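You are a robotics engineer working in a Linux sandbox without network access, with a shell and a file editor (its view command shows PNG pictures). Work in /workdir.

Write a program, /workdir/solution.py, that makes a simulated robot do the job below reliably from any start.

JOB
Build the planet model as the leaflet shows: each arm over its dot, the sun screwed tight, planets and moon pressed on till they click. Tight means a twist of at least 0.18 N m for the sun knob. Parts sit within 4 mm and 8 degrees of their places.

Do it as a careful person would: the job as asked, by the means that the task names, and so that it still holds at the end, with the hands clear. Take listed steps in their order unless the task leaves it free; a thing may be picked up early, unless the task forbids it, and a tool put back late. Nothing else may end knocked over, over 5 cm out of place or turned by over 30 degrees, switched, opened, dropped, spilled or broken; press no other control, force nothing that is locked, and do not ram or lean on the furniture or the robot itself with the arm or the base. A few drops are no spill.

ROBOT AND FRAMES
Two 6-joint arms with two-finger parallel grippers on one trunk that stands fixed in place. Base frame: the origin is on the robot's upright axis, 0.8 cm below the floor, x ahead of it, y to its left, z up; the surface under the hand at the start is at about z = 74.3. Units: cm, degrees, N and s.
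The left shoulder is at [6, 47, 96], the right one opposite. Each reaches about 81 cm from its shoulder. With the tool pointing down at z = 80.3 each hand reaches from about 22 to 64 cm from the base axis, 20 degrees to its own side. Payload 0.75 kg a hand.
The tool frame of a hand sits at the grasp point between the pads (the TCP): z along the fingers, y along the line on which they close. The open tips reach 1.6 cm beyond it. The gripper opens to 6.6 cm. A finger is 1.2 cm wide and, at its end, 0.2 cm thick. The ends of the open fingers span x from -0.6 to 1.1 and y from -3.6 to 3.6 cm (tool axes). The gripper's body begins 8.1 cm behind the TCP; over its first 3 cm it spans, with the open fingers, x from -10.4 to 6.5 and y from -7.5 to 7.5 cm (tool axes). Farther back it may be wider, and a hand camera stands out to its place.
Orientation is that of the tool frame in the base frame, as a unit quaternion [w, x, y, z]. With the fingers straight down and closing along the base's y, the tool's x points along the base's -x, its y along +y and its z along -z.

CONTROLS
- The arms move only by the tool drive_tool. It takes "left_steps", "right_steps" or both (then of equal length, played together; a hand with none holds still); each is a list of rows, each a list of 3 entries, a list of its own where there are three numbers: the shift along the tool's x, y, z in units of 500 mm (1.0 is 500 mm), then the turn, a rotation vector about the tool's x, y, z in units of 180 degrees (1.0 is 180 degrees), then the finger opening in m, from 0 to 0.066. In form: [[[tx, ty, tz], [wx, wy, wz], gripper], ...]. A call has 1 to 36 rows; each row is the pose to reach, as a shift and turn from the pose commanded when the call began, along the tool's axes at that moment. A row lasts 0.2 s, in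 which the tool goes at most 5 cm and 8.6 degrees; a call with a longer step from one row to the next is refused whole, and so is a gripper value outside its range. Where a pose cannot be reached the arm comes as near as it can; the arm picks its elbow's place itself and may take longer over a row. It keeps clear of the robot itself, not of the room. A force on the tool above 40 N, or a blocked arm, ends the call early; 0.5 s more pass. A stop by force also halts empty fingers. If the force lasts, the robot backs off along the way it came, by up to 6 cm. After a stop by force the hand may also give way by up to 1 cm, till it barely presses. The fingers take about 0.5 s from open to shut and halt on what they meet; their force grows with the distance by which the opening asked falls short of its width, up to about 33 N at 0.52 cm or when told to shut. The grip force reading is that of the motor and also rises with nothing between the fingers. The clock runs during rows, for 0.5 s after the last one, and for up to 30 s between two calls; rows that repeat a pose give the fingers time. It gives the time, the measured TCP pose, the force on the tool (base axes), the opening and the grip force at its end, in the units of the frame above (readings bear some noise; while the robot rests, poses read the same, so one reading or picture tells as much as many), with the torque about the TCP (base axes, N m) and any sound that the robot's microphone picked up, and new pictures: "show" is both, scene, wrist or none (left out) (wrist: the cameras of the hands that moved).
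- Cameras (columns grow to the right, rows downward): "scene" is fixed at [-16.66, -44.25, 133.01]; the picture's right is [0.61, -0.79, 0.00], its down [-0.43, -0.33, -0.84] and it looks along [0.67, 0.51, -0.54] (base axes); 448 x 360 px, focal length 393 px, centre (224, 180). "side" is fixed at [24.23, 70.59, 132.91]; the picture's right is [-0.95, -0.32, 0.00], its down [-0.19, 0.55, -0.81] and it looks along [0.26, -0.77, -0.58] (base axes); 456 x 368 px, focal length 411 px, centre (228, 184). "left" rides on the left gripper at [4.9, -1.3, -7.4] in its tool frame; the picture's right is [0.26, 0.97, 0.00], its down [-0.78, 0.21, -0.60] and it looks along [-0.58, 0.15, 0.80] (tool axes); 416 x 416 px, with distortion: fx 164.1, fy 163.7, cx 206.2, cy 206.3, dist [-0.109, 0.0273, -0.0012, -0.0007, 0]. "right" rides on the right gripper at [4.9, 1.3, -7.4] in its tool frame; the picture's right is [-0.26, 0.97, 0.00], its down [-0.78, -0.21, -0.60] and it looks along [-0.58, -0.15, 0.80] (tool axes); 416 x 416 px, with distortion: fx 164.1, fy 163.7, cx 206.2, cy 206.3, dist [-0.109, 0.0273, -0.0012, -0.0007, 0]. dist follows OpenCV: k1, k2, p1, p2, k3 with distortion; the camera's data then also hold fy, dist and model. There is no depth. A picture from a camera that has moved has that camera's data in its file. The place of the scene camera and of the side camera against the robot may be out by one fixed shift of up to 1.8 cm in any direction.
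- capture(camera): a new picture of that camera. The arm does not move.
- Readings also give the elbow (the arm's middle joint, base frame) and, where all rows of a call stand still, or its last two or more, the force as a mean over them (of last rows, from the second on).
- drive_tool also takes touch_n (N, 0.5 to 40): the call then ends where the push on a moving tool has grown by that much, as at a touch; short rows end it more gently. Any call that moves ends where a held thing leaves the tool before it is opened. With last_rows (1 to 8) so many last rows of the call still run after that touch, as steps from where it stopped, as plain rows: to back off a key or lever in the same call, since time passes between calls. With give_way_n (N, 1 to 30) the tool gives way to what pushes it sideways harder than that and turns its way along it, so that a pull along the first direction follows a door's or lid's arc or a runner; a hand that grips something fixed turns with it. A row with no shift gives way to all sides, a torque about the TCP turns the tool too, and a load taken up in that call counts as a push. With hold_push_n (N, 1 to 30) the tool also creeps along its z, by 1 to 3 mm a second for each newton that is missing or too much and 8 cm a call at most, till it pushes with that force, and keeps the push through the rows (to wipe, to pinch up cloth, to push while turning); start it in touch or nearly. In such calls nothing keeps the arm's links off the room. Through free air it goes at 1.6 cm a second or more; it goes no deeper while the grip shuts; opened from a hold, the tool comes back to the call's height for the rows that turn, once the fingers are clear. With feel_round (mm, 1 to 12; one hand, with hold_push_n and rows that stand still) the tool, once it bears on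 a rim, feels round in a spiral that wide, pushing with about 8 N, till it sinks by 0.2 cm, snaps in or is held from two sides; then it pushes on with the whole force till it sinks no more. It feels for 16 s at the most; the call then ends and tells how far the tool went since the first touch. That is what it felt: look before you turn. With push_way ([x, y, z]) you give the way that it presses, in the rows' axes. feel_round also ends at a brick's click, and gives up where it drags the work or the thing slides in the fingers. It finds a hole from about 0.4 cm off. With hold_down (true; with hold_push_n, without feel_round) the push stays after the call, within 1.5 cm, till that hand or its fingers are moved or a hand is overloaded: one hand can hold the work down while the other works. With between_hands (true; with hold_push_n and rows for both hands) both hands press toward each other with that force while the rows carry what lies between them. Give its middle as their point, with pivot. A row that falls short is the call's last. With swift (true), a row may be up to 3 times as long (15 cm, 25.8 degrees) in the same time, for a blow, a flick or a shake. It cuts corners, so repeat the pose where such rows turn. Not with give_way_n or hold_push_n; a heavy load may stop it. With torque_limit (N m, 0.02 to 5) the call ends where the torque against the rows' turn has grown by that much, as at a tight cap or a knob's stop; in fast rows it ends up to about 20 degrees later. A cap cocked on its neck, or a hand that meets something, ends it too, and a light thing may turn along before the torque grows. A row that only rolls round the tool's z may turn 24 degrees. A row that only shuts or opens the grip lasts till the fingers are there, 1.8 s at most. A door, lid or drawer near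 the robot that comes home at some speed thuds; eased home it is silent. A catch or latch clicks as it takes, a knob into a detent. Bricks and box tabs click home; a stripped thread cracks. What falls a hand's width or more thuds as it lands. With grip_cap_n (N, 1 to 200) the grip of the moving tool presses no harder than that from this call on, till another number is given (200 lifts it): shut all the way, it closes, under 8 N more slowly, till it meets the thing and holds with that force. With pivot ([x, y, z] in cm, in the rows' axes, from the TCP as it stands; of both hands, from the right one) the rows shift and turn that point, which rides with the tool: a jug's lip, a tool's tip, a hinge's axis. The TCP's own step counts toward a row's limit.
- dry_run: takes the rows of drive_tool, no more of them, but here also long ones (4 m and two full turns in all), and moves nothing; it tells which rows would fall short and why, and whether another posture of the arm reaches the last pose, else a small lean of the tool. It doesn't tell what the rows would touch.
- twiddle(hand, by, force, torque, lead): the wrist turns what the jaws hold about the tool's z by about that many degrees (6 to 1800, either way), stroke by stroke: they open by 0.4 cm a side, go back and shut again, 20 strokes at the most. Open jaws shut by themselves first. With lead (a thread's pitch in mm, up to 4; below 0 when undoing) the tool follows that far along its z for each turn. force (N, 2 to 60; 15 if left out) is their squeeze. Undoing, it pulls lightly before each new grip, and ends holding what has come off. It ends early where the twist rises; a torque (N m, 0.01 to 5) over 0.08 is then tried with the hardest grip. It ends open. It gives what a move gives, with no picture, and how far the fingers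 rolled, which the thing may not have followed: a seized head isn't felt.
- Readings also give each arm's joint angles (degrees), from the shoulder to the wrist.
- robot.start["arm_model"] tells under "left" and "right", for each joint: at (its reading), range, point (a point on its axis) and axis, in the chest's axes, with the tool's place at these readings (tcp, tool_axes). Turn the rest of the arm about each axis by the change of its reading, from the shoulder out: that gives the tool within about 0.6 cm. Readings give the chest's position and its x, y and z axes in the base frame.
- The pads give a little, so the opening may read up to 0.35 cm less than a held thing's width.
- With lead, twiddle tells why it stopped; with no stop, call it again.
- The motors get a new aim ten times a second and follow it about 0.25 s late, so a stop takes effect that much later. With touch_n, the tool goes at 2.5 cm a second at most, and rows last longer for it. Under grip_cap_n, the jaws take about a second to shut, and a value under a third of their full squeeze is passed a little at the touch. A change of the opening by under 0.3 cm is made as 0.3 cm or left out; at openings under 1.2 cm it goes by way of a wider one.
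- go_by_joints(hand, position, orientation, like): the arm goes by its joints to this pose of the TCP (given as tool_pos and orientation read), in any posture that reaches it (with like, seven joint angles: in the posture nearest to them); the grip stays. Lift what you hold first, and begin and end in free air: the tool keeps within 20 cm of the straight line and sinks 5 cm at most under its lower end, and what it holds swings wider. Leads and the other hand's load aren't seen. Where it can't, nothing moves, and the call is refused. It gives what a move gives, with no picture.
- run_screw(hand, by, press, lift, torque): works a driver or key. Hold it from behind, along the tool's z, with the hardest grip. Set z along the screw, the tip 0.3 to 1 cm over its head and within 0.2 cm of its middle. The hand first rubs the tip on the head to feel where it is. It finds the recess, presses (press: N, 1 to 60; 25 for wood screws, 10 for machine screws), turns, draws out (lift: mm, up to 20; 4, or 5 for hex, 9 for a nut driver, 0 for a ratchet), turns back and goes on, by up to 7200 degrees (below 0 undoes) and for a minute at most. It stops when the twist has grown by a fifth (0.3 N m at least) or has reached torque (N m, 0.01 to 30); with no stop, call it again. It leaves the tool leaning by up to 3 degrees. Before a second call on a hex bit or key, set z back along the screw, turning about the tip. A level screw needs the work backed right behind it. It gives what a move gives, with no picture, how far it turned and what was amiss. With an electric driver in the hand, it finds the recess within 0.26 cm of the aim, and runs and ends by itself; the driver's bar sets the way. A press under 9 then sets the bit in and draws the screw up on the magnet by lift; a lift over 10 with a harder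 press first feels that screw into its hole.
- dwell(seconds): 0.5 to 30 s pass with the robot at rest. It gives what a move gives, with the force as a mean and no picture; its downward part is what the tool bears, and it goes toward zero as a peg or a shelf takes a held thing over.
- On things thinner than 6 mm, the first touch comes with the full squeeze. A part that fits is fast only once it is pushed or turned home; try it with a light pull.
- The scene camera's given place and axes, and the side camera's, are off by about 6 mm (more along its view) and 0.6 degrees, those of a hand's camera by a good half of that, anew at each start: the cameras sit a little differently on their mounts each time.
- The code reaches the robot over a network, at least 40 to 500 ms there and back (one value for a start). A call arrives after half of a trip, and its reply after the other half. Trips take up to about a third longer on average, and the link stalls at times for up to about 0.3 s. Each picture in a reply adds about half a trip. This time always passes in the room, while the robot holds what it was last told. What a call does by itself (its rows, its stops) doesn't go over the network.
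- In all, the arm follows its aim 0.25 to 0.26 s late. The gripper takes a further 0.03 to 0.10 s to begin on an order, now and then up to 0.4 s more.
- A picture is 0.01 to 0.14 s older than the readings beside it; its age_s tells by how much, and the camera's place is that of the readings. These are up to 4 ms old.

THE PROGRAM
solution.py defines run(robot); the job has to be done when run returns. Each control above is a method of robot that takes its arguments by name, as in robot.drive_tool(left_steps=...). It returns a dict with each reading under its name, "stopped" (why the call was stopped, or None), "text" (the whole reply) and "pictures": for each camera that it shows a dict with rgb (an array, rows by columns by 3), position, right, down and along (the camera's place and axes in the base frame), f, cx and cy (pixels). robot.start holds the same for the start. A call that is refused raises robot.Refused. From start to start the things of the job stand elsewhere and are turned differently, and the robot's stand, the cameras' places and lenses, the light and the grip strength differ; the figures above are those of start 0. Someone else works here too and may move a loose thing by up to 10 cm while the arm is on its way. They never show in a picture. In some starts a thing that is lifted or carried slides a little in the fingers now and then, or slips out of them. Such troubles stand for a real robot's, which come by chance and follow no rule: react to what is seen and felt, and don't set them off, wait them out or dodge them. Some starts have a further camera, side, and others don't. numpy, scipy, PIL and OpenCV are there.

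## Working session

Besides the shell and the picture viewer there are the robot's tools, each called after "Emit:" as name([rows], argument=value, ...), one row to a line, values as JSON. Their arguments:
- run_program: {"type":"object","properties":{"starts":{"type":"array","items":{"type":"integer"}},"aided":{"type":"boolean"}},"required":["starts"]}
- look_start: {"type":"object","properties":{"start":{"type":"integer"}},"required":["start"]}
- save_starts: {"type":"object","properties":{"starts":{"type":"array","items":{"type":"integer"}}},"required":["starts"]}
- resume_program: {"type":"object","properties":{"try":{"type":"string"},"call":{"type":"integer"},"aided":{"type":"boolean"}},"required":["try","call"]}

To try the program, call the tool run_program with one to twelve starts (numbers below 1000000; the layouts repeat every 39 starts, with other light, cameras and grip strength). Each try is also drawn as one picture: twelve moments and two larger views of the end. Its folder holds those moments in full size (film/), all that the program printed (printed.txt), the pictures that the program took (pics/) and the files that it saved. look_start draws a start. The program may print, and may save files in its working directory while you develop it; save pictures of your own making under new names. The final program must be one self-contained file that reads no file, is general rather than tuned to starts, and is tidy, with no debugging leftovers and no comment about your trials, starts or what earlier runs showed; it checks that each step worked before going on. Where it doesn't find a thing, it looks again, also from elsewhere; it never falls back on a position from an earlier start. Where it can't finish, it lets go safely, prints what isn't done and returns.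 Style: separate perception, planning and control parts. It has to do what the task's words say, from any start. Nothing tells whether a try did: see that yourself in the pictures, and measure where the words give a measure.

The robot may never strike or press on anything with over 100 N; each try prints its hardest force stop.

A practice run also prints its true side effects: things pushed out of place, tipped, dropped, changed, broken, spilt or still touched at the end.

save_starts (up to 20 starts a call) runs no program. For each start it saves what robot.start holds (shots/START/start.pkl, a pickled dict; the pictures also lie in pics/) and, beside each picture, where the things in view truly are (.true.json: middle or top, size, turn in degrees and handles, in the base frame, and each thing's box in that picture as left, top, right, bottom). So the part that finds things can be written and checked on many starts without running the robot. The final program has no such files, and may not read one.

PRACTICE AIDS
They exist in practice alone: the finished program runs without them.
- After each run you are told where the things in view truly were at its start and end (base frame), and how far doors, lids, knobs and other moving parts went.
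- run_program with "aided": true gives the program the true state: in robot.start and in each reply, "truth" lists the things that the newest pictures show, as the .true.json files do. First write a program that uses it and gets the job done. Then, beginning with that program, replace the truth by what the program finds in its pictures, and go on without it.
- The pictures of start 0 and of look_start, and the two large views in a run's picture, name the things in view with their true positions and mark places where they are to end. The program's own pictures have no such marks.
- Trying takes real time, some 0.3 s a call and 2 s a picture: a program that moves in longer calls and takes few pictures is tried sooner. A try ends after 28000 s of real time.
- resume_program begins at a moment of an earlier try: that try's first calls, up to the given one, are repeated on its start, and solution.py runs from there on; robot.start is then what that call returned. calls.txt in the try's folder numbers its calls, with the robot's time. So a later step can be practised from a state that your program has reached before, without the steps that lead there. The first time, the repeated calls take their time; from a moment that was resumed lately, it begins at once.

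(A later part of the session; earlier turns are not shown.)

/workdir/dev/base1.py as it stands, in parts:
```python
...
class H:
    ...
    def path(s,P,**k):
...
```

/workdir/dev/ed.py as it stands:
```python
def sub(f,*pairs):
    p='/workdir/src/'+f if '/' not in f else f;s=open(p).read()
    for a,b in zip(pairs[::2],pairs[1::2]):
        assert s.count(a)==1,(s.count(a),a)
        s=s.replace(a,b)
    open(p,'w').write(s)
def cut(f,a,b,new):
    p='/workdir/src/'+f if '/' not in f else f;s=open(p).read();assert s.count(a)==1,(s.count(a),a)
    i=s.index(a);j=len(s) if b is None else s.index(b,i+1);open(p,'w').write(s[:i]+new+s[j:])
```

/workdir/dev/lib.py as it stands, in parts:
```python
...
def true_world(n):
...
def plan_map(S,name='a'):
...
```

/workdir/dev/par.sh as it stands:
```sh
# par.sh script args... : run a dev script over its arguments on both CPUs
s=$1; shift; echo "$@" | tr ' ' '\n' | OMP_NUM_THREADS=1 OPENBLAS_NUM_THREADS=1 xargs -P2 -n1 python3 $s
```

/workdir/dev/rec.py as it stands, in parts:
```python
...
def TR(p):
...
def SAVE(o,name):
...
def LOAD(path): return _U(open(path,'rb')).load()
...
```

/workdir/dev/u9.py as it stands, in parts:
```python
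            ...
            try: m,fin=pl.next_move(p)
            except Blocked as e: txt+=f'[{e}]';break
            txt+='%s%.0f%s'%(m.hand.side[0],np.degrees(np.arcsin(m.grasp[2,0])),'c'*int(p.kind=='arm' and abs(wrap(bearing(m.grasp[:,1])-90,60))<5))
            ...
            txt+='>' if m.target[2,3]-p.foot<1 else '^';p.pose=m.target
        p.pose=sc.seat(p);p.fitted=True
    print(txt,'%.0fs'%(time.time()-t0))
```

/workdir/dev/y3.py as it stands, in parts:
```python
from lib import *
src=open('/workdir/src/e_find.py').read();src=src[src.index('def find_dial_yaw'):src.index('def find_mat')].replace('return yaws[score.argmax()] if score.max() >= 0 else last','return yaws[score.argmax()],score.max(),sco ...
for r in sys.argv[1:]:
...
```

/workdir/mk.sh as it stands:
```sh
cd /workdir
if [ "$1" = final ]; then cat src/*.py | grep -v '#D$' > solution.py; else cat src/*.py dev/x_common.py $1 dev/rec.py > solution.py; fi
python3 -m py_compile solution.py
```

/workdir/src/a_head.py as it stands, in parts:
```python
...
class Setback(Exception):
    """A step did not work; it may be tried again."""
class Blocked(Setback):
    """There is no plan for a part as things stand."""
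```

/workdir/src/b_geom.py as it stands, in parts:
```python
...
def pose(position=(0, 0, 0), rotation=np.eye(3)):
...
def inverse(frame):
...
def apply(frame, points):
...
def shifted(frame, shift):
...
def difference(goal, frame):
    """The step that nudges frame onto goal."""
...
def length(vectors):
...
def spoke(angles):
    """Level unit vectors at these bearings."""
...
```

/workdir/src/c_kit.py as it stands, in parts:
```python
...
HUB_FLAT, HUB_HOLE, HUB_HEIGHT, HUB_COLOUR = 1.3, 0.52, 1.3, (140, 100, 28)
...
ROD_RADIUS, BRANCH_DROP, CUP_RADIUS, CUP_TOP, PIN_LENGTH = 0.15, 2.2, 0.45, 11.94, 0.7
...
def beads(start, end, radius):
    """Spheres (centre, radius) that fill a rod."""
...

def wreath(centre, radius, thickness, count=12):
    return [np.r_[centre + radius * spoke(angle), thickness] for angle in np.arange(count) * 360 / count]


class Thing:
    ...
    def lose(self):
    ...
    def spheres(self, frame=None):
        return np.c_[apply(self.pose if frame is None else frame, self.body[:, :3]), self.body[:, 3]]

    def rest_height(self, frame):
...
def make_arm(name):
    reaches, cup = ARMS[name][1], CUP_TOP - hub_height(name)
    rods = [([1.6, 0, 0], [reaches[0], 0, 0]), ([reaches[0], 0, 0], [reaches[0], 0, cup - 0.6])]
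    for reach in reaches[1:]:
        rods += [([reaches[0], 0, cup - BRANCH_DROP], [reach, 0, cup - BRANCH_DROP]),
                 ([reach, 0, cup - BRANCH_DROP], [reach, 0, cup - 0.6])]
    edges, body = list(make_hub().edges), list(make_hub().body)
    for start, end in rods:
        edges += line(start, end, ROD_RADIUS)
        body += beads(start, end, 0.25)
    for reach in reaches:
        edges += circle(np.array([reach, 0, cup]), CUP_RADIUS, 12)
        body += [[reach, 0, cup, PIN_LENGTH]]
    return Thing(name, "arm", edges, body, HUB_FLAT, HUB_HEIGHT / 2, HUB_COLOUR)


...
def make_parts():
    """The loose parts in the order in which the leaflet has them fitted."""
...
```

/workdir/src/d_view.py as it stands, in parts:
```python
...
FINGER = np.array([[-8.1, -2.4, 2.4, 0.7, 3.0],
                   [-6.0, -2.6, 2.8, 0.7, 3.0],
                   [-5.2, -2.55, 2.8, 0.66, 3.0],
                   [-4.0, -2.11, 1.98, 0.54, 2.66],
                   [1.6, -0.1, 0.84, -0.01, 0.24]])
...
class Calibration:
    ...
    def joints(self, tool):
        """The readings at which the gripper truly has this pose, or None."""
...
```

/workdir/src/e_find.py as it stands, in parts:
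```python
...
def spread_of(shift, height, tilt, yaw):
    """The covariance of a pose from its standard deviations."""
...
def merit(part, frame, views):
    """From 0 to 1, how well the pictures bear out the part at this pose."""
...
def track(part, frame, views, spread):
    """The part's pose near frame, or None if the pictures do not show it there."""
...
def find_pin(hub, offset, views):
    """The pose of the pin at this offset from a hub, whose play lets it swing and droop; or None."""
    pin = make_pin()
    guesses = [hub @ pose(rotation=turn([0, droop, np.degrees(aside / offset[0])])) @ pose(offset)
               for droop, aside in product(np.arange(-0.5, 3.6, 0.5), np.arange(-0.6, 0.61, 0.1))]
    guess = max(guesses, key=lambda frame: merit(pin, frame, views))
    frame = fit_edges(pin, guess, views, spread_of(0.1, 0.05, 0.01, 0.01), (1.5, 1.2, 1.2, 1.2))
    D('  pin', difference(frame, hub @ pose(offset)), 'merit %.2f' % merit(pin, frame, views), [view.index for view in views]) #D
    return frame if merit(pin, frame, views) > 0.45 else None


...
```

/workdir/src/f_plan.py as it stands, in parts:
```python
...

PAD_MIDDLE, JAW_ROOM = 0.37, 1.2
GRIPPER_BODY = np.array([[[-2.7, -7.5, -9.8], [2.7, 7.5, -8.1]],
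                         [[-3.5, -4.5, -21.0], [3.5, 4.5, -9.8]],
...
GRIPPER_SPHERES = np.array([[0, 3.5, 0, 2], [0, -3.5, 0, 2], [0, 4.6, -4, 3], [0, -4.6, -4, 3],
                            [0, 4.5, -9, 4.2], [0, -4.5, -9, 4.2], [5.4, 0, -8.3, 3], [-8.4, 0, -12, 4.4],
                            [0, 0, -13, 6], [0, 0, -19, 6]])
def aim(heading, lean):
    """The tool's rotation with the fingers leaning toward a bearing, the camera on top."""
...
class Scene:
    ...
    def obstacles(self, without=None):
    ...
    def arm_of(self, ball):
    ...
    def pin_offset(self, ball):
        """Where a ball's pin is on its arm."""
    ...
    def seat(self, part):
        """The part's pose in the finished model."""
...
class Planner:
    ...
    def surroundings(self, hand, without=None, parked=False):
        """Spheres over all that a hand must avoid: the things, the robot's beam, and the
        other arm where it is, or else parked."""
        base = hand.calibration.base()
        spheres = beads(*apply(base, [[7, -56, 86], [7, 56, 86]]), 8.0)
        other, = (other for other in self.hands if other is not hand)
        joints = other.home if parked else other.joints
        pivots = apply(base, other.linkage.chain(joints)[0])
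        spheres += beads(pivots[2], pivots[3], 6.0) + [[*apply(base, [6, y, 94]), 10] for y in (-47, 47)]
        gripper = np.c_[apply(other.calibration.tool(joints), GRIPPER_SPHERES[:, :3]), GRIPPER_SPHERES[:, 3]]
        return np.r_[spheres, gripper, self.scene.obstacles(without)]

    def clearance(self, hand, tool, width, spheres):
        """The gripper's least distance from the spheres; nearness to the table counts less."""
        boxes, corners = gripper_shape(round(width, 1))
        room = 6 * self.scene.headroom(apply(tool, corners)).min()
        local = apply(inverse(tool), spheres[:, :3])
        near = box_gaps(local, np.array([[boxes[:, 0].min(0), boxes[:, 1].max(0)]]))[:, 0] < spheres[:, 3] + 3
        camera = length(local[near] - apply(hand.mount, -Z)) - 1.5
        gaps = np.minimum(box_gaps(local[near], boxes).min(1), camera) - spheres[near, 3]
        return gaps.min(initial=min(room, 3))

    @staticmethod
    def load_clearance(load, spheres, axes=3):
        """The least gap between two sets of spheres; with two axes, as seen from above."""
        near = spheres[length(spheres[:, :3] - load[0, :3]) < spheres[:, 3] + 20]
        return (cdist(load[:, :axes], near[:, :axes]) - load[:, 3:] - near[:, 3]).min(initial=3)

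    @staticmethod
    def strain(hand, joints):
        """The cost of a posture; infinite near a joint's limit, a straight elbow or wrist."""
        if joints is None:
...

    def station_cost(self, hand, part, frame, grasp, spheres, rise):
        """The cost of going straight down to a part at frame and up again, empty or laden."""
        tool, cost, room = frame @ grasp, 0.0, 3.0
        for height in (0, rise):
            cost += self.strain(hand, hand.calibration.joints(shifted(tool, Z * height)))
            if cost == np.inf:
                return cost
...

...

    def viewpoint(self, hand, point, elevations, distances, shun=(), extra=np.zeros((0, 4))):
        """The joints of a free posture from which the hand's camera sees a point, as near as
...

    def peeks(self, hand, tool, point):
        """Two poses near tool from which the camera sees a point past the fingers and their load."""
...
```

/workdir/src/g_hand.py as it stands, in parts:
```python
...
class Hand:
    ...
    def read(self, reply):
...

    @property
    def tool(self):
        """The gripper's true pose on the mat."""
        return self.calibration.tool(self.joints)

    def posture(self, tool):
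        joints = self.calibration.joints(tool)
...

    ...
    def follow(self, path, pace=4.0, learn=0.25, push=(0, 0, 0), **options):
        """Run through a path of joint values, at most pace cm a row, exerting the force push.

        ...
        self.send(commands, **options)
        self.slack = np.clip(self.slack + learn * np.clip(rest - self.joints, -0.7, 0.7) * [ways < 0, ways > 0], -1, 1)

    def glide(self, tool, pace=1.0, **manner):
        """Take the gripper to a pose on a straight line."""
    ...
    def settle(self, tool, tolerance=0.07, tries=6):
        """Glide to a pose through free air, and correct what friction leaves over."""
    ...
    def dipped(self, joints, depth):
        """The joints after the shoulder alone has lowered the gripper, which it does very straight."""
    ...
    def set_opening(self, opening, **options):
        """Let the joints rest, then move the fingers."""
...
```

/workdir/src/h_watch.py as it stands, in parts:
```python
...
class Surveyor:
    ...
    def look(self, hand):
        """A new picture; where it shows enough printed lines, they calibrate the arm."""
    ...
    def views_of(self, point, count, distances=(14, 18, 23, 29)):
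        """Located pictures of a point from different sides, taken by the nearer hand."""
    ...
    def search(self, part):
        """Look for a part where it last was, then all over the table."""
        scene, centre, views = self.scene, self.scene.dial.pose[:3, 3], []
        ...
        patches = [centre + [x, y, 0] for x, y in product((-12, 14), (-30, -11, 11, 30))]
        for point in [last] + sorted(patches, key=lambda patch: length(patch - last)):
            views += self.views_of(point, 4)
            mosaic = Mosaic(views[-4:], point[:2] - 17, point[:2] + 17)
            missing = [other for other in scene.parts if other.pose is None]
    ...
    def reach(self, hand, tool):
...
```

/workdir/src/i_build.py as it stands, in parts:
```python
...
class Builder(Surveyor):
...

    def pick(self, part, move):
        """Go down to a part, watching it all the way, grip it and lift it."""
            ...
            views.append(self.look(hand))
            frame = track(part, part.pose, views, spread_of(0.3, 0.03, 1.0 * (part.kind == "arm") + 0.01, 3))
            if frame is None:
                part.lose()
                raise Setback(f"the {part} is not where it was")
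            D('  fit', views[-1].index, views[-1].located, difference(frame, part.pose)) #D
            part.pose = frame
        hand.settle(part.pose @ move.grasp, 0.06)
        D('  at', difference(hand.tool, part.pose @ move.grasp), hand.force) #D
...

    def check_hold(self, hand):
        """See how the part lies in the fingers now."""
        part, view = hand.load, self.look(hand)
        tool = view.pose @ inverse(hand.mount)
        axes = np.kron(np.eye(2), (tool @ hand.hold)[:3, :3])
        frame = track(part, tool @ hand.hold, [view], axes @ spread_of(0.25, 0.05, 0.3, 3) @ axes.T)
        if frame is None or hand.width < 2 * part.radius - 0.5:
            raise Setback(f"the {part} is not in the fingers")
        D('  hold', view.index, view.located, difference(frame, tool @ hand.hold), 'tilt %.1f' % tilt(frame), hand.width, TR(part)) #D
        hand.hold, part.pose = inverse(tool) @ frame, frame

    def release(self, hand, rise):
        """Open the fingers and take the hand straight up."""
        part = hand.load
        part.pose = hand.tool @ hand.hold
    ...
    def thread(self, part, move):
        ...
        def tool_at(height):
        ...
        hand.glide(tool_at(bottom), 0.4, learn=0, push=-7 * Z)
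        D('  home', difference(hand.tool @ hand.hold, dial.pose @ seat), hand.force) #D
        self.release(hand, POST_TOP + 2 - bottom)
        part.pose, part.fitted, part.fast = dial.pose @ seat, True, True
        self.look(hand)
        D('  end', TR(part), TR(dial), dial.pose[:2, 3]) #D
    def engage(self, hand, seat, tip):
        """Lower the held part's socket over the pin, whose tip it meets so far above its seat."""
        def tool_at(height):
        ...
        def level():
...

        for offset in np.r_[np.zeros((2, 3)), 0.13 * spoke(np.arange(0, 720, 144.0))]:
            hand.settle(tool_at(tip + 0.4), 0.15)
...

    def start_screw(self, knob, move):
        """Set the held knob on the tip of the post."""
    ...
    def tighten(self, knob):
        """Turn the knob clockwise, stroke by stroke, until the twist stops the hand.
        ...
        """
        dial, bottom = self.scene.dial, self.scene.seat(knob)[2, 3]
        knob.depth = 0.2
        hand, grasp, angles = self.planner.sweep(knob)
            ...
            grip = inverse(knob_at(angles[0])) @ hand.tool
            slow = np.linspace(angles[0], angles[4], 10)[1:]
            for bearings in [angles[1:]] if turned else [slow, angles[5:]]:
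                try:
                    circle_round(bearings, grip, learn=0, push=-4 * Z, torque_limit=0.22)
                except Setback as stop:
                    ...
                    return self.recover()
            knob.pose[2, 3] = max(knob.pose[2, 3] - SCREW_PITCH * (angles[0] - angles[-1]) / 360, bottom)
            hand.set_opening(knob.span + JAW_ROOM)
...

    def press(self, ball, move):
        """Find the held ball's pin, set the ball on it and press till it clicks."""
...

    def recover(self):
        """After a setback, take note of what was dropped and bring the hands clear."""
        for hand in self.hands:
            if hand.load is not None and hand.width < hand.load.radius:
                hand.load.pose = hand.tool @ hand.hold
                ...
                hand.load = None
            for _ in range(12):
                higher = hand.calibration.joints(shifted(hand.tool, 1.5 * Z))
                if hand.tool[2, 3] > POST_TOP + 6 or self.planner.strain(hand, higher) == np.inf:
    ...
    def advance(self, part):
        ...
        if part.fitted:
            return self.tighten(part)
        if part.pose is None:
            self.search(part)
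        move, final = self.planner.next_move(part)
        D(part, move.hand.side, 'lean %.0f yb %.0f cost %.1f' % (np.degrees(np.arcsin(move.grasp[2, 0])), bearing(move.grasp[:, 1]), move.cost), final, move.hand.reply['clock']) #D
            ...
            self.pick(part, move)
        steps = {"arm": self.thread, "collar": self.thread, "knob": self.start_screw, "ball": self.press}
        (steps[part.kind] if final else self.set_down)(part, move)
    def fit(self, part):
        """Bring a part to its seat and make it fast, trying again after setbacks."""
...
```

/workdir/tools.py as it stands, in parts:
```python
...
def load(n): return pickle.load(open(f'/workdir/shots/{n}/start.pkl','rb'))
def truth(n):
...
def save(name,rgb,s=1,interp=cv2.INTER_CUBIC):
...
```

```bash
cd /workdir && cat > /tmp/e2.py <<'EOF'
import sys; sys.path.insert(0,'/workdir/dev')
from ed import *
sub('g_hand.py','[ways < 0, ways > 0], -1, 1)','[ways < 0, ways > 0], -2, 2)')
sub('f_plan.py',
'''PAD_MIDDLE, JAW_ROOM = 0.37, 1.2
''','''PAD_MIDDLE, JAW_ROOM, TIP_GAP = 0.37, 1.2, 0.5
DECK = np.concatenate([beads([x, -56, z], [x, 56, z], 3.5) for x, z in ((15.5, 83), (15.5, 79), (10.5, 83))]
                      + [[[6, y, 94, 10] for y in (-47, 47)]])
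''',
'''the things, the robot's beam, and the''','''the things, the robot's deck, and the''',
'''        spheres = beads(*apply(base, [[7, -56, 86], [7, 56, 86]]), 8.0)
''','',
'''        spheres += beads(pivots[2], pivots[3], 6.0) + [[*apply(base, [6, y, 94]), 10] for y in (-47, 47)]
        gripper = np.c_[apply(other.calibration.tool(joints), GRIPPER_SPHERES[:, :3]), GRIPPER_SPHERES[:, 3]]
        return np.r_[spheres, gripper, self.scene.obstacles(without)]
''','''        return np.r_[placed(base, DECK), beads(pivots[2], pivots[3], 6.0),
                     placed(other.calibration.tool(joints), GRIPPER_SPHERES), self.scene.obstacles(without)]
''')
cut('f_plan.py','    def station_cost(','    @staticmethod\n    def rise','''    def descent_cost(self, hand, tool, widths, spheres, rise):
        """The cost of going straight down to a pose and up again, with the fingers at these widths."""
        cost, room = 0.0, 3.0
        for height in (0, rise):
            cost += self.strain(hand, hand.calibration.joints(shifted(tool, Z * height)))
            if cost == np.inf:
                return cost
        for height, width in product([0, 0.6, *np.arange(1.5, rise + 1, 1.5)], widths):
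            room = min(room, self.clearance(hand, shifted(tool, Z * height), width, spheres + [0, 0, 0.3, 0]))
            if room < 0.15:
                return np.inf
        return cost + 0.6 / room

    def station_cost(self, hand, part, frame, grasp, spheres, rise):
        """The cost of taking a part from frame, or of leaving it there."""
        spheres = np.r_[spheres, part.spheres(frame)[length(part.body[:, :3]) > part.span / 2 + 0.8]]
        return self.descent_cost(hand, frame @ grasp, (part.span + JAW_ROOM, part.span - 0.2), spheres, rise)

''')
sub('f_plan.py','''    def viewpoint(self''','''    def touch(self, ball):
        """The best hand and pose to press on the top of a ball with the fingertips."""
        offers, top = [], ball.pose[:3, 3] + ball.radius * Z
        for hand in self.hands:
            spheres = self.surroundings(hand, ball, parked=True)
            for heading, lean in product(range(0, 360, 15), (-40, -25, 0, 25, 40)):
                rotation, tip = aim(heading, lean), [np.interp(-lean, (-25, 25), FINGER[-1, 1:3]), 0, FINGER[-1, 0]]
                tool = pose(top - rotation @ tip, rotation)
                cost = self.descent_cost(hand, tool, [TIP_GAP], spheres, 4) + (lean / 25) ** 2
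                offers.append((cost + length(difference(tool, hand.tool)) / 200, hand, tool))
        cost, hand, tool = min(offers, key=lambda offer: offer[0])
        if cost == np.inf:
            raise Blocked(f"no hand can press on the {ball}")
        return hand, tool

    def viewpoint(self''')
sub('c_kit.py','''        return np.c_[apply(self.pose if frame is None else frame, self.body[:, :3]), self.body[:, 3]]
''','''        return placed(self.pose if frame is None else frame, self.body)
''','''def wreath(''','''def placed(frame, spheres):
    return np.c_[apply(frame, spheres[:, :3]), spheres[:, 3]]


def wreath(''')
EOF
python3 /tmp/e2.py; cd dev; time sh par.sh u9.py $(seq 0 38) | sort -n
```

```text
 0 [no hand can get at the saturn arm in its seat] r22>l-35c l30>r-35c [no hand can get at the earth arm in its seat] l-35c r40>l-35c [no hand can get at the spacer collar in its seat] r35 r30 [no hand can get at the mercury ball in its seat] [no hand can get at the mars ball in its seat] [no hand can get at the moon ball in its seat] r22 l30 r30 10s
 1 [no hand can get at the saturn arm in its seat] l-35c l-35c [no hand can get at the earth arm in its seat] l-35c [no way to bring the mercury arm to its seat] [no hand can get at the spacer collar in its seat] l30 l-35 [no hand can get at the mercury ball in its seat] [no hand can get at the mars ball in its seat] [no hand can get at the moon ball in its seat] r35 l30 r35 9s
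 2 [no hand can get at the saturn arm in its seat] [no hand can get at the jupiter arm in its seat] l30>r-35c [no hand can get at the earth arm in its seat] l-35c r-25>l-35c [no hand can get at the spacer collar in its seat] r30 r30 [no hand can get at the mercury ball in its seat] [no hand can get at the mars ball in its seat] [no hand can get at the moon ball in its seat] r30 l30 r30 8s
 3 [no hand can get at the saturn arm in its seat] r35c>l-35c l30>r-35c [no hand can get at the earth arm in its seat] l30c>l-35c r30c>l-35c [no hand can get at the spacer collar in its seat] l35 r-45 [no hand can get at the mercury ball in its seat] [no hand can get at the mars ball in its seat] [no hand can get at the moon ball in its seat] r30 l30 r40 10s
 4 [no hand can get at the saturn arm in its seat] l-35c l-35c [no hand can get at the earth arm in its seat] l22>l-35c r22c>l-35c [no hand can get at the spacer collar in its seat] l30 r35 [no hand can get at the mercury ball in its seat] [no hand can get at the mars ball in its seat] [no hand can get at the moon ball in its seat] r30 l30 r30 9s
 5 [no hand can get at the saturn arm in its seat] l-35c l-35c [no hand can get at the earth arm in its seat] l30c>l-35c [no way to bring the mercury arm to its seat] [no hand can get at the spacer collar in its seat] r40 l22 [no hand can get at the mercury ball in its seat] [no hand can get at the mars ball in its seat] [no hand can get at the moon ball in its seat] r30 l30 r30 9s
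 6 [no hand can get at the saturn arm in its seat] [no hand can get at the jupiter arm in its seat] l30>r-35c [no hand can get at the earth arm in its seat] l-35c r-35c [no hand can get at the spacer collar in its seat] r35 r30 [no hand can get at the mercury ball in its seat] [no hand can get at the mars ball in its seat] [no hand can get at the moon ball in its seat] r30 l30 r40 7s
 7 [no hand can get at the saturn arm in its seat] l-35c l-35c [no hand can get at the earth arm in its seat] l-35c [no hand can get at the mercury arm] [no hand can get at the spacer collar in its seat] r35 l22 [no hand can get at the mercury ball in its seat] [no hand can get at the mars ball in its seat] [no hand can get at the moon ball in its seat] r30 l30 r30 7s
 8 [no hand can get at the saturn arm in its seat] r22>l-35c l22>r-35c [no hand can get at the earth arm in its seat] l30c>l-35c r30>r-35c [no hand can get at the spacer collar in its seat] r30 r30 [no hand can get at the mercury ball in its seat] [no hand can get at the mars ball in its seat] [no hand can get at the moon ball in its seat] r30 l30 r30 10s
 9 [no hand can get at the saturn arm in its seat] l-35c l-35c [no hand can get at the earth arm in its seat] l-35c r30>l-35c [no hand can get at the spacer collar in its seat] l30 l22 [no hand can get at the mercury ball in its seat] [no hand can get at the mars ball in its seat] [no hand can get at the moon ball in its seat] r30 l30 r30 9s
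10 [no hand can get at the saturn arm in its seat] l-35c [no hand can get at the mars arm in its seat] [no hand can get at the earth arm in its seat] l35>r-35c r-35c [no hand can get at the spacer collar in its seat] l30 l30 [no hand can get at the mercury ball in its seat] [no hand can get at the mars ball in its seat] [no hand can get at the moon ball in its seat] l35 l30 r30>l35 13s
11 [no hand can get at the saturn arm in its seat] r22>l-35c l-35c [no hand can get at the earth arm in its seat] l-35c r22>l-35c [no hand can get at the spacer collar in its seat] l30 l22 [no hand can get at the mercury ball in its seat] [no hand can get at the mars ball in its seat] [no hand can get at the moon ball in its seat] l22 l30 r30 8s
12 [no hand can get at the saturn arm in its seat] r-25>l-35c l22>r-35c [no hand can get at the earth arm in its seat] l-35c r-25>l-35c [no hand can get at the spacer collar in its seat] r35 l22 [no hand can get at the mercury ball in its seat] [no hand can get at the mars ball in its seat] [no hand can get at the moon ball in its seat] r30 l30 r30 10s
13 [no hand can get at the saturn arm in its seat] r30>l-35c l22>r-35c [no hand can get at the earth arm in its seat] l30c>l-35c r35c>l-35c [no hand can get at the spacer collar in its seat] r35 l-35 [no hand can get at the mercury ball in its seat] [no hand can get at the mars ball in its seat] [no hand can get at the moon ball in its seat] r30 l30 r30 16s
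14 [no hand can get at the saturn arm in its seat] r22>l-35c l30>r-35c [no hand can get at the earth arm in its seat] l-35c r30c>l-35c [no hand can get at the spacer collar in its seat] r35 r35 [no hand can get at the mercury ball in its seat] [no hand can get at the mars ball in its seat] [no hand can get at the moon ball in its seat] r30 l30 r30 14s
15 [no hand can get at the saturn arm in its seat] [no hand can get at the jupiter arm in its seat] [no hand can get at the mars arm in its seat] [no hand can get at the earth arm in its seat] l30>l-35c [no hand can get at the mercury arm] [no hand can get at the spacer collar in its seat] r35 l30 [no hand can get at the mercury ball in its seat] [no hand can get at the mars ball in its seat] [no hand can get at the moon ball in its seat] [no hand can get at the earth ball in its seat] l40>r35 r30>l30 26s
16 [no hand can get at the saturn arm in its seat] r40>l-35c l30>r-35c [no hand can get at the earth arm in its seat] l30c>l-35c r35c>l-35c [no hand can get at the spacer collar in its seat] l35 r30 [no hand can get at the mercury ball in its seat] [no hand can get at the mars ball in its seat] [no hand can get at the moon ball in its seat] r22 l30 r30 10s
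17 [no hand can get at the saturn arm in its seat] l22>l-35c l-35c [no hand can get at the earth arm in its seat] l30c>l-35c r22>l-35c [no hand can get at the spacer collar in its seat] l30 l22 [no hand can get at the mercury ball in its seat] [no hand can get at the mars ball in its seat] [no hand can get at the moon ball in its seat] l30 l30 r35 11s
18 [no hand can get at the saturn arm in its seat] r30>l-35c l-35c [no hand can get at the earth arm in its seat] l22c>l-35c r35>l-35c [no hand can get at the spacer collar in its seat] l40 l22 [no hand can get at the mercury ball in its seat] [no hand can get at the mars ball in its seat] [no hand can get at the moon ball in its seat] r30 l30 r35 10s
19 [no hand can get at the saturn arm in its seat] l-35c l-35c [no hand can get at the earth arm in its seat] l-35c r22>l-35c [no hand can get at the spacer collar in its seat] l30 l22 [no hand can get at the mercury ball in its seat] [no hand can get at the mars ball in its seat] [no hand can get at the moon ball in its seat] r30 l30 r30 9s
20 [no hand can get at the saturn arm in its seat] r30>l-35c l35>r-35c [no hand can get at the earth arm in its seat] l30c>l-35c r35>l-35c [no hand can get at the spacer collar in its seat] l35 l-35 [no hand can get at the mercury ball in its seat] [no hand can get at the mars ball in its seat] [no hand can get at the moon ball in its seat] r30 l30 r30 14s
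21 [no hand can get at the saturn arm in its seat] [no hand can get at the jupiter arm in its seat] l30>r-35c [no hand can get at the earth arm in its seat] [no hand can get at the venus arm in its seat] [no hand can get at the mercury arm in its seat] [no hand can get at the spacer collar in its seat] r30 l30>r30 [no hand can get at the mercury ball in its seat] [no hand can get at the mars ball in its seat] [no hand can get at the moon ball in its seat] r30 l35 r30 12s
22 [no hand can get at the saturn arm in its seat] r30>l-35c l-35c [no hand can get at the earth arm in its seat] l-35c r22>l-35c [no hand can get at the spacer collar in its seat] l30 l22 [no hand can get at the mercury ball in its seat] [no hand can get at the mars ball in its seat] [no hand can get at the moon ball in its seat] r30 l30 r30 9s
23 [no hand can get at the saturn arm in its seat] r30>l-35c l30>r-35c [no hand can get at the earth arm in its seat] l30c>l-35c r-35c [no hand can get at the spacer collar in its seat] r35 r22 [no hand can get at the mercury ball in its seat] [no hand can get at the mars ball in its seat] [no hand can get at the moon ball in its seat] r30 l30 r30 11s
24 [no hand can get at the saturn arm in its seat] [no hand can get at the jupiter arm in its seat] l-35c [no hand can get at the earth arm in its seat] l-35c r-35c [no hand can get at the spacer collar in its seat] r35 r30 [no hand can get at the mercury ball in its seat] [no hand can get at the mars ball in its seat] [no hand can get at the moon ball in its seat] r30>l30 l40 r30 15s
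25 [no hand can get at the saturn arm in its seat] l-35c l-35c [no hand can get at the earth arm in its seat] l-35c r30>l-35c [no hand can get at the spacer collar in its seat] r40 l-35 [no hand can get at the mercury ball in its seat] [no hand can get at the mars ball in its seat] [no hand can get at the moon ball in its seat] r40 l30 r35 10s
26 [no hand can get at the saturn arm in its seat] l40c>l-35c l30>r-35c [no hand can get at the earth arm in its seat] l-35c r40>l-35c [no hand can get at the spacer collar in its seat] l30 l-35 [no hand can get at the mercury ball in its seat] [no hand can get at the mars ball in its seat] [no hand can get at the moon ball in its seat] r22 l30 r30 13s
27 [no hand can get at the saturn arm in its seat] l22>l-35c l30>r-35c [no hand can get at the earth arm in its seat] l-35c r35c>l-35c [no hand can get at the spacer collar in its seat] r35 l-35 [no hand can get at the mercury ball in its seat] [no hand can get at the mars ball in its seat] [no hand can get at the moon ball in its seat] r30 l30 r35 12s
28 [no hand can get at the saturn arm in its seat] [no hand can get at the jupiter arm in its seat] l35c>r-35c [no hand can get at the earth arm in its seat] l30>l-35c r30c>l-35c [no hand can get at the spacer collar in its seat] l40 l30>r35 [no hand can get at the mercury ball in its seat] [no hand can get at the mars ball in its seat] [no hand can get at the moon ball in its seat] r30 l35 r35 11s
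29 [no hand can get at the saturn arm in its seat] r22>l-35c l30>r-35c [no hand can get at the earth arm in its seat] l-35c r30>l-35c [no hand can get at the spacer collar in its seat] r35 l-35 [no hand can get at the mercury ball in its seat] [no hand can get at the mars ball in its seat] [no hand can get at the moon ball in its seat] r30 l30 r30 15s
30 [no hand can get at the saturn arm in its seat] r22>l-35c l-35c [no hand can get at the earth arm in its seat] l22>l-35c r22>l-35c [no hand can get at the spacer collar in its seat] r35 l22 [no hand can get at the mercury ball in its seat] [no hand can get at the mars ball in its seat] [no hand can get at the moon ball in its seat] r30 l30 r30 10s
31 [no hand can get at the saturn arm in its seat] [no hand can get at the jupiter arm in its seat] l-35c [no hand can get at the earth arm in its seat] l35>r-35c r30c>r-35c [no hand can get at the spacer collar in its seat] r35 r30 [no hand can get at the mercury ball in its seat] [no hand can get at the mars ball in its seat] [no hand can get at the moon ball in its seat] r30>l35 l40 r30 17s
32 [no hand can get at the saturn arm in its seat] l-35c [no hand can get at the mars arm in its seat] [no hand can get at the earth arm in its seat] l30c>l-35c r30>l-35c [no hand can get at the spacer collar in its seat] l35 l-35 [no hand can get at the mercury ball in its seat] [no hand can get at the mars ball in its seat] [no hand can get at the moon ball in its seat] r30 l30 r35 9s
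33 [no hand can get at the saturn arm in its seat] r30>l-35c l30>r-35c [no hand can get at the earth arm in its seat] l22>l-35c r-35c [no hand can get at the spacer collar in its seat] r30 r30 [no hand can get at the mercury ball in its seat] [no hand can get at the mars ball in its seat] [no hand can get at the moon ball in its seat] r30 l30 r30 9s
34 [no hand can get at the saturn arm in its seat] r30>l-35c l30>r-35c [no hand can get at the earth arm in its seat] l-35c r30>l-35c [no hand can get at the spacer collar in its seat] l30 l-35 [no hand can get at the mercury ball in its seat] [no hand can get at the mars ball in its seat] [no hand can get at the moon ball in its seat] r30 l30 r30 15s
35 [no hand can get at the saturn arm in its seat] l-35c l30>r-35c [no hand can get at the earth arm in its seat] l-35c r30c>l-35c [no hand can get at the spacer collar in its seat] l30 l-35 [no hand can get at the mercury ball in its seat] [no hand can get at the mars ball in its seat] [no hand can get at the moon ball in its seat] r30 l30 r30 11s
36 [no hand can get at the saturn arm in its seat] r22>l-35c l-35c [no hand can get at the earth arm in its seat] l-35c r0>l-35c [no hand can get at the spacer collar in its seat] l30 l22 [no hand can get at the mercury ball in its seat] [no hand can get at the mars ball in its seat] [no hand can get at the moon ball in its seat] r30 l30 r35 8s
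37 [no hand can get at the saturn arm in its seat] l40>l-35c l35>r-35c [no hand can get at the earth arm in its seat] l-35c r30>l-35c [no hand can get at the spacer collar in its seat] l30 l-35 [no hand can get at the mercury ball in its seat] [no hand can get at the mars ball in its seat] [no hand can get at the moon ball in its seat] r30 l30 r35 12s
38 [no hand can get at the saturn arm in its seat] r22>l-35c r-35c [no hand can get at the earth arm in its seat] l-35c r-35c [no hand can get at the spacer collar in its seat] r30 l30>r30 [no hand can get at the mercury ball in its seat] [no hand can get at the mars ball in its seat] [no hand can get at the moon ball in its seat] r30 l30 r30 18s
real	4m1.644s
user	7m46.163s
sys	0m1.742s
```

```bash
cd /workdir && cat > /tmp/e3.py <<'EOF'
import sys; sys.path.insert(0,'/workdir/dev')
from ed import *
sub('f_plan.py','width, spheres + [0, 0, 0.3, 0]))','width, spheres))',
'''        """The cost of taking a part from frame, or of leaving it there."""
        spheres = np.r_[spheres, part.spheres(frame)[length(part.body[:, :3]) > part.span / 2 + 0.8]]
        return self.descent_cost(hand, frame @ grasp, (part.span + JAW_ROOM, part.span - 0.2), spheres, rise)
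''','''        """The cost of taking a part from frame, or of leaving it there."""
        widths = [part.span + JAW_ROOM]
        if part.kind == "ball":
            widths, spheres = widths + [part.span - 0.2], spheres + [0, 0, 0.25, 0]
        elif part.kind == "arm":
            spheres = np.r_[spheres, part.spheres(frame)[length(part.body[:, :3]) > HUB_FLAT]]
        return self.descent_cost(hand, frame @ grasp, widths, spheres, rise)
''')
sub('c_kit.py','''        body += [[reach, 0, cup, PIN_LENGTH]]
''','''        body += [[reach, 0, cup - 0.3, 0.55], [reach, 0, cup + PIN_LENGTH - 0.25, 0.3]]
''')
sub('/workdir/dev/u9.py','''txt+=f'[{e}]';break''','''txt+='[%s%s]'%(str(e)[3],'S'*('in its' in str(e)));break''',
'''        p.pose=sc.seat(p);p.fitted=True
''','''        p.pose=sc.seat(p);p.fitted=True
        if p.kind=='ball':
            try: h,t=pl.touch(p);txt+='/%s%.0f'%(h.side[0],abs(np.degrees(np.arcsin(t[2,0]))))
            except Blocked: txt+='/[T]'
''')
EOF
python3 /tmp/e3.py; cd dev; time sh par.sh u9.py 0 1 3 4 7 15 21 28 | sort -n
```

```text
 0 l35 r22 l35 r30c l30 r22 l40 r35 r30/r25 l30/r25 l35/l40 [hS]/r0 r30/r0 l30/l25 r30/r0 7s
 1 l35 l-25 l22 l22 l22 r-12>l-25 l30 l30 l-35/l40 r35>l30/l25 l35/l25 [hS]/l25 r35/l25 l30/l0 r35/r40 15s
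 3 l35 r30 l-45 r35c l35c>l35 r30c>l35c l35 l35 r-45/r40 r35/l25 l40/l40 [hS]/r25 r30/r25 l30/l25 r40/r25 8s
 4 l22 l-25c l30 r35c l22 r30c>l35c l22 l30 r35/l25 r30>l30/l25 l30/l25 [hS]/r25 r30/l25 l30/l0 r30/r25 14s
 7 l35 l40 l30 r35c l30 [h] l30 r35 l22/l25 r-45/l25 l30/l25 [hS]/r25 r30/l25 l30/l0 r30/r25 14s
15 l35c r35 [hS] r30 l30>l35c [h] l35 r35 l30/l25 [hS]/r40 l35/r25 [hS]/l40 r30>l-45/l40 l40>r35/r25 r30>l30/l25 30s
21 l30>r35c r22 l30>r30 r22 l40c r30>r-25 l40 r35 l30>r35/r25 r30/r25 l30>r40/r40 [hS]/r0 r30/r25 l35/l25 r30/r25 17s
28 l-45 r30 l-25>r35c r35c l35 [w] l40 r35 l30>r40/r40 l40/l25 l40/l40 [hS]/r25 r30/r25 l35/l25 r35/r25 12s
real	1m1.519s
user	2m0.127s
sys	0m0.371s
```

```bash
cd /workdir && cat > /tmp/e3.py <<'EOF'
import sys; sys.path.insert(0,'/workdir/dev')
from ed import *
sub('f_plan.py','widths + [part.span - 0.2]','widths + [part.span]')
sub('c_kit.py','cup - 0.3, 0.55]','cup - 0.3, 0.5]')
EOF
python3 /tmp/e3.py; cd dev; cat > z1.py <<'EOF'
from lib import *
ims=[]
for n in (7,15,28):
    sc,H,pl=true_world(n);c=sc.dial.pose[:3,3];sc.mat=np.array([c+[-19,-33,-.8],c+[14,33,0]])
    T=truth(n);print(n,T['star dial']['centre'],T['star dial']['yaw'],T['star dial']['foot_top_z'],T['mercury arm'])
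    class S: scene=sc;hands=H;planner=pl
    ims.append(cv2.resize(plan_map(S),None,fx=.5,fy=.5,interpolation=cv2.INTER_AREA))
    st=load(n);ims.append(cv2.resize(np.asarray(st['pictures']['scene']['rgb']),(500,350)))
save(np.vstack([np.hstack(ims[i:i+2]) for i in (0,2,4)]),'a')
print([ (n,truth(n)['star dial']['centre'][:2]) for n in range(39) if truth(n)['star dial']['centre'][0]>50.5])
EOF
python3 z1.py; cat ../tools.py
```

```text
7 [48.5, 4.9, 81.4] -88.0 [75.1, 87.8] {'name': 'mercury arm', 'centre': [62.5, -11.9, 76.8], 'size': [5.5, 3.0, 3.4], 'yaw': -97.0, 'tilt': 0, 'foot_top_z': [75.1, 78.5]}
15 [54.5, -0.1, 81.0] 101.0 [74.7, 87.4] {'name': 'mercury arm', 'centre': [69.4, -24.2, 76.4], 'size': [5.5, 3.0, 3.4], 'yaw': -115.0, 'tilt': 29, 'foot_top_z': [73.6, 79.3]}
28 [55.5, -1.3, 80.9] -92.0 [74.5, 87.2] {'name': 'mercury arm', 'centre': [51.1, -23.6, 76.3], 'size': [5.5, 3.0, 3.4], 'yaw': -92.0, 'tilt': 0, 'foot_top_z': [74.5, 78.0]}
import pickle, json, numpy as np, cv2
def load(n): return pickle.load(open(f'/workdir/shots/{n}/start.pkl','rb'))
def truth(n):
    d={}
    import glob
    for f in glob.glob(f'/workdir/shots/{n}/pics/*.true.json'):
        for t in json.load(open(f))['things']: d[t['name']]=t
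    return d
def save(name,rgb,s=1,interp=cv2.INTER_CUBIC):
    if s!=1: rgb=cv2.resize(rgb,None,fx=s,fy=s,interpolation=interp)
    cv2.imwrite(f'/workdir/tmp/{name}.png',rgb[...,::-1] if rgb.ndim==3 else rgb)
def rd(p): return cv2.imread(p)[...,::-1].copy()
def sheet(name,paths,cols=2,s=2,rot=False,crop=None):
    ims=[]
    for p in paths:
        im=rd(p) if isinstance(p,str) else p
        if crop: im=im[crop[1]:crop[3],crop[0]:crop[2]]
        if rot: im=im[::-1,::-1]
        im=cv2.resize(im,None,fx=s,fy=s,interpolation=cv2.INTER_CUBIC if s>=1 else cv2.INTER_AREA)
        if isinstance(p,str): cv2.putText(im,p.split('/')[-1][:-4],(5,16),0,0.5,(255,0,255),1)
        ims.append(im)
    h=max(i.shape[0] for i in ims);w=max(i.shape[1] for i in ims)
    ims=[np.pad(i,((0,h-i.shape[0]),(0,w-i.shape[1]),(0,0))) for i in ims]
    while len(ims)%cols: ims.append(np.zeros_like(ims[0]))
    save(name,np.vstack([np.hstack(ims[i:i+cols]) for i in range(0,len(ims),cols)]))Traceback (most recent call last):
  File "/workdir/dev/z1.py", line 9, in <module>
    save(np.vstack([np.hstack(ims[i:i+2]) for i in (0,2,4)]),'a')
    ~~~~^^^^^^^^^^^^^^^^^^^^^^^^^^^^^^^^^^^^^^^^^^^^^^^^^^^^^^^^^
  File "/workdir/tools.py", line 11, in save
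    cv2.imwrite(f'/workdir/tmp/{name}.png',rgb[...,::-1] if rgb.ndim==3 else rgb)
                                                            ^^^^^^^^
AttributeError: 'str' object has no attribute 'ndim'
```

```bash
cd /workdir/dev && sed -i "s/^save(np.vstack(\(.*\)),'a')/save('a',np.vstack(\1))/" z1.py && python3 z1.py | tail -1
```

```text
[(1, [54.4, 8.8]), (2, [51.5, -4.8]), (3, [54.3, 0.3]), (10, [51.4, 5.3]), (15, [54.5, -0.1]), (16, [51.2, 0.6]), (20, [50.6, 0.7]), (21, [53.8, -6.3]), (25, [52.0, 6.7]), (27, [51.1, 3.3]), (28, [55.5, -1.3]), (31, [50.6, 1.9]), (32, [54.3, 4.9]), (35, [51.0, 3.4])]
```

View /workdir/tmp/a.png

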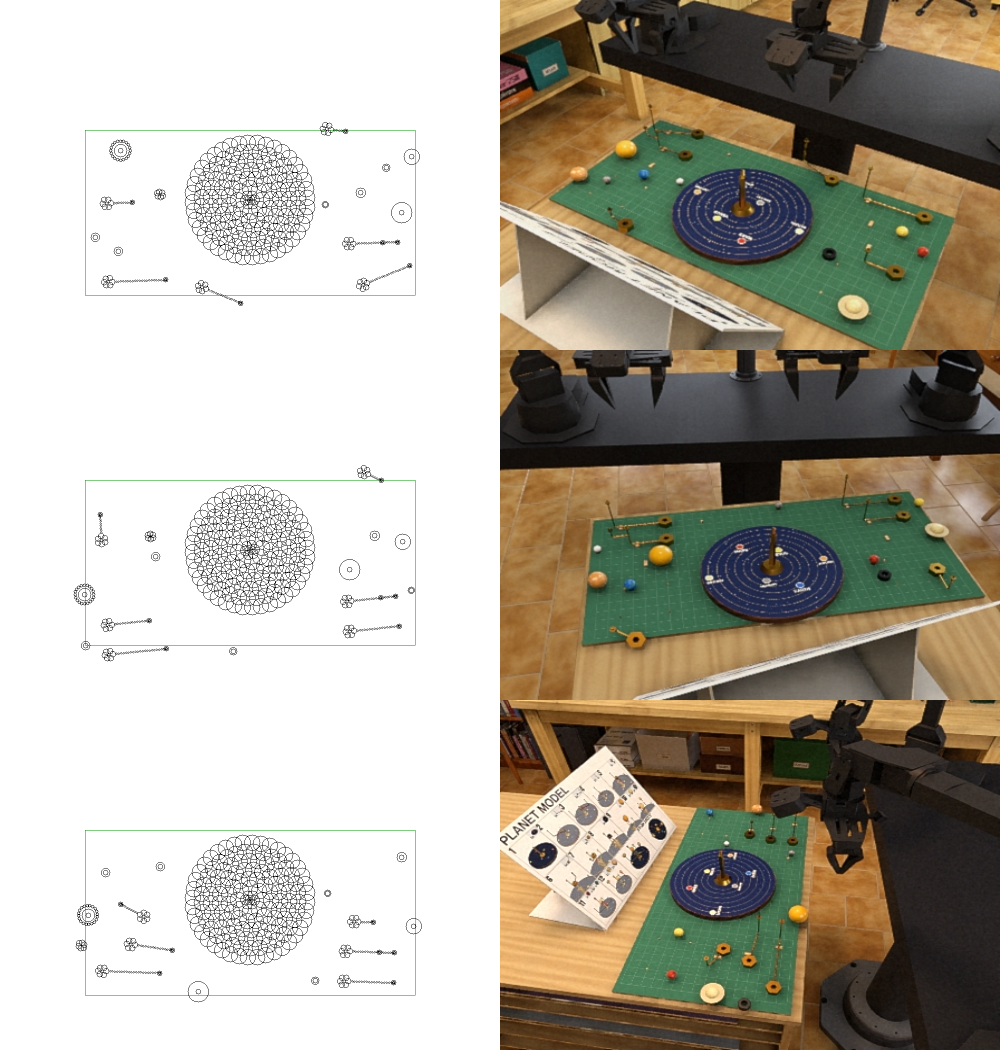

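```bash
cd /workdir && cat > /tmp/e4.py <<'EOF'
import sys; sys.path.insert(0,'/workdir/dev')
from ed import *
cut('i_build.py','    def check_hold(','    def release(','''    def check_hold(self, hand):
        """See how the part lies in the fingers now, for it may have slid."""
        part, view = hand.load, self.look(hand)
        if not hand.gripping:
            raise Setback(f"the {part} is not in the fingers")
        tool = view.pose @ inverse(hand.mount)
        spread = spread_of(0.15, 0.25 if part.kind in ("arm", "knob") else 0.05, 1.2 if part.kind == "arm" else 0.3, 3)
        frame = track(part, tool @ hand.hold, [view], spread)
        D('  hold', view.index, view.located, frame is not None and difference(frame, tool @ hand.hold), hand.width, TR(part)) #D
        if frame is not None:
            hand.hold = inverse(tool) @ frame
        part.pose = tool @ hand.hold

''')
sub('i_build.py','''        D('  home', difference(hand.tool @ hand.hold, dial.pose @ seat), hand.force) #D
''','''        D('  home', difference(hand.tool @ hand.hold, dial.pose @ seat), hand.force) #D
        if hand.tool[2, 3] - tool_at(bottom)[2, 3] > 0.6:
            raise Setback(f"the {part} sticks on the post")
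''')
cut('i_build.py','''        for offset in np.r_[np.zeros((2, 3)), 0.13''','    def start_screw','''        blocked = tip
        for offset in np.c_[[0, 0] + [0.13] * 3 + [0.25, 0] * 3] * spoke(np.arange(11) * 120.0):
            hand.settle(tool_at(blocked + 0.4), 0.15)
            self.check_hold(hand)
            above = hand.dipped(hand.posture(shifted(tool_at(blocked), offset)), -0.3)
            hand.settle(hand.calibration.tool(above), 0.06, 12)
            D('  hover', difference(hand.tool @ hand.hold, seat())) #D
            hand.follow([hand.dipped(hand.joints, level() - blocked + 0.6)], learn=0)
            D('  dip', difference(hand.tool @ hand.hold, seat()), hand.force) #D
            hand.glide(shifted(tool_at(blocked - 0.5), offset), learn=0, push=-3 * Z)
            D('  in', difference(hand.tool @ hand.hold, seat()), hand.force) #D
            if level() < blocked - 0.27:
                return
            blocked = max(blocked, level())
        raise Setback(f"the {hand.load} does not go over its pin")

''')
sub('i_build.py','''        dial, bottom = self.scene.dial, self.scene.seat(knob)[2, 3]
''','''        dial, seat = self.scene.dial, self.scene.seat(knob)[:3, 3]
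''','''            slow = np.linspace(angles[0], angles[4], 10)[1:]
''','''            slow = np.linspace(angles[0], angles[4], 10)[1:]
            push = np.r_[np.clip(4 * (seat - dial.pose[:3, 3])[:2], -3, 3), -2.5]
''','''learn=0, push=-4 * Z, torque_limit''','''learn=0, push=push, torque_limit''','''/ 360, bottom)''','''/ 360, seat[2])''')
cut('i_build.py','    def press(self, ball, move):','    def recover','''    def set_on_pin(self, ball, move):
        """Find the held ball's pin and leave the ball on it."""
        hand, scene, views = move.hand, self.scene, []
        above = shifted(move.target, 4.5 * Z) @ inverse(hand.hold)
        for tool in self.planner.peeks(hand, above, move.target[:3, 3] - Z * ball.foot):
            self.reach(hand, tool)
            views.append(self.look(hand))
        pin = find_pin(scene.arm_of(ball).pose, scene.pin_offset(ball), views)
        if pin is None:
            raise Setback(f"the pin for the {ball} is not to be seen")
        seat = pose(apply(pin, PIN_LENGTH * Z) + Z * (ball.foot - PIN_LENGTH), move.target[:3, :3])
        hand.clicked = False
        hand.glide(above)
        self.engage(hand, lambda: seat, PIN_LENGTH)
        self.release(hand, 4)
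        ball.pose, ball.fitted, ball.fast = seat, True, hand.clicked

    def press(self, ball):
        """Press on the ball with the fingertips, harder and harder, till it clicks."""
        hand, tool = self.planner.touch(ball)
        touch, hand.opening, hand.clicked = inverse(ball.pose) @ tool, ball.span + JAW_ROOM, False
        self.reach(hand, shifted(tool, 3 * Z))
        self.follow_part(ball, [self.look(hand)], spread_of(0.1, 0.03, 0.01, 0.01))
        hand.set_opening(TIP_GAP)
        hand.settle(shifted(ball.pose @ touch, 0.7 * Z), 0.1)
        for force in range(3, 33, 3):
            hand.glide(ball.pose @ touch, learn=0, push=-force * Z)
            D('  push', force, difference(hand.tool, ball.pose @ touch), hand.force, hand.width) #D
            ball.fast = hand.clicked
            if ball.fast or length(difference(hand.tool, ball.pose @ touch)[:3]) > 1.2:
                break
        hand.glide(shifted(hand.tool, 4 * Z), learn=0)
        self.look(hand) #D
        D('  end', TR(ball), TR(self.scene.dial)) #D
        if not ball.fast:
            raise Setback(f"the {ball} does not click")

''')
sub('i_build.py','''            frame = track(part, part.pose, views, spread_of(0.3, 0.03, 1.0 * (part.kind == "arm") + 0.01, 3))
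            if frame is None:
                part.lose()
                raise Setback(f"the {part} is not where it was")
            D('  fit', views[-1].index, views[-1].located, difference(frame, part.pose)) #D
            part.pose = frame
''','''            self.follow_part(part, views, spread_of(0.3, 0.03, 1.0 if part.kind == "arm" else 0.01, 3))
''','''    def pick(self''','''    @staticmethod
    def follow_part(part, views, spread):
        """Bring a part's pose up to date from new pictures."""
        frame = track(part, part.pose, views, spread)
        if frame is None:
            part.lose()
            raise Setback(f"the {part} is not where it was")
        D('  fit', views[-1].index, views[-1].located, difference(frame, part.pose)) #D
        part.pose = frame

    def pick(self''',
'''            if hand.load is not None and hand.width < hand.load.radius:''','''            if hand.load is not None and not hand.gripping:''',
'''            return self.tighten(part)
''','''            return self.tighten(part) if part.kind == "knob" else self.press(part)
''','"ball": self.press}','"ball": self.set_on_pin}')
sub('g_hand.py','''    def posture(self''','''    @property
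    def gripping(self):
        """Whether the fingers stand as wide as the load is."""
        return self.load is not None and self.width > 1.7 * self.load.radius - 0.25

    def posture(self''')
sub('e_find.py','merit(pin, frame, views) > 0.45 else','merit(pin, frame, views) > 0.3 else')
sub('h_watch.py','''        for point in [last] + sorted(patches, key=lambda patch: length(patch - last)):
            views += self.views_of(point, 4)
''','''        if length(scene.seat(part)[:2, 3] - last[:2]) < 4:
            frame = track(part, scene.seat(part), self.views_of(scene.seat(part)[:3, 3], 3), spread_of(0.2, 0.3, 1, 3))
            D('  on seat?', frame is not None and difference(frame, scene.seat(part)), TR(part)) #D
            if frame is not None:
                part.pose, part.fitted, part.fast = frame, True, not part.round
                return
        for point in [last] + sorted(patches, key=lambda patch: length(patch - last)):
            views += self.views_of(point, 4)
''','"""Look for a part where it last was, then all over the table."""','"""Look for a part where it last was, in its seat or on the table, then all over the table."""')
sub('i_build.py','''        if part.pose is None:
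            self.search(part)
''','''        if part.pose is None:
            return self.search(part)
''','for _ in range(12):\n            try','for _ in range(20):\n            try')
EOF
python3 /tmp/e4.py; cat > dev/x_r.py <<'EOF'

def resume(robot,path,name):
    S=LOAD(path);fresh={str(p):p for p in make_parts()}
    for p in S.scene.parts:
        for k,v in fresh[str(p)].__dict__.items():
            if k in('body','edges') or k not in p.__dict__: setattr(p,k,v)
    for h in S.hands: h.read(dict(h.reply,**robot.start))
    for p in S.scene.parts:
        if not p.fast: SAVE(S,p.name+p.kind);S.fit(p)
    return S
EOF
(cat dev/x_r.py; echo "def run(robot): resume(robot,'/workdir/runs/024_start10/ck_venusball.pkl','')") > /tmp/x.py; sh mk.sh /tmp/x.py; grep checkpoint runs/024_start{3,4,5}/printed.txt | grep 'venusball '
```

```text
runs/024_start3/printed.txt:checkpoint venusball call 615
runs/024_start4/printed.txt:checkpoint venusball call 645
runs/024_start5/printed.txt:checkpoint venusball call 619
```

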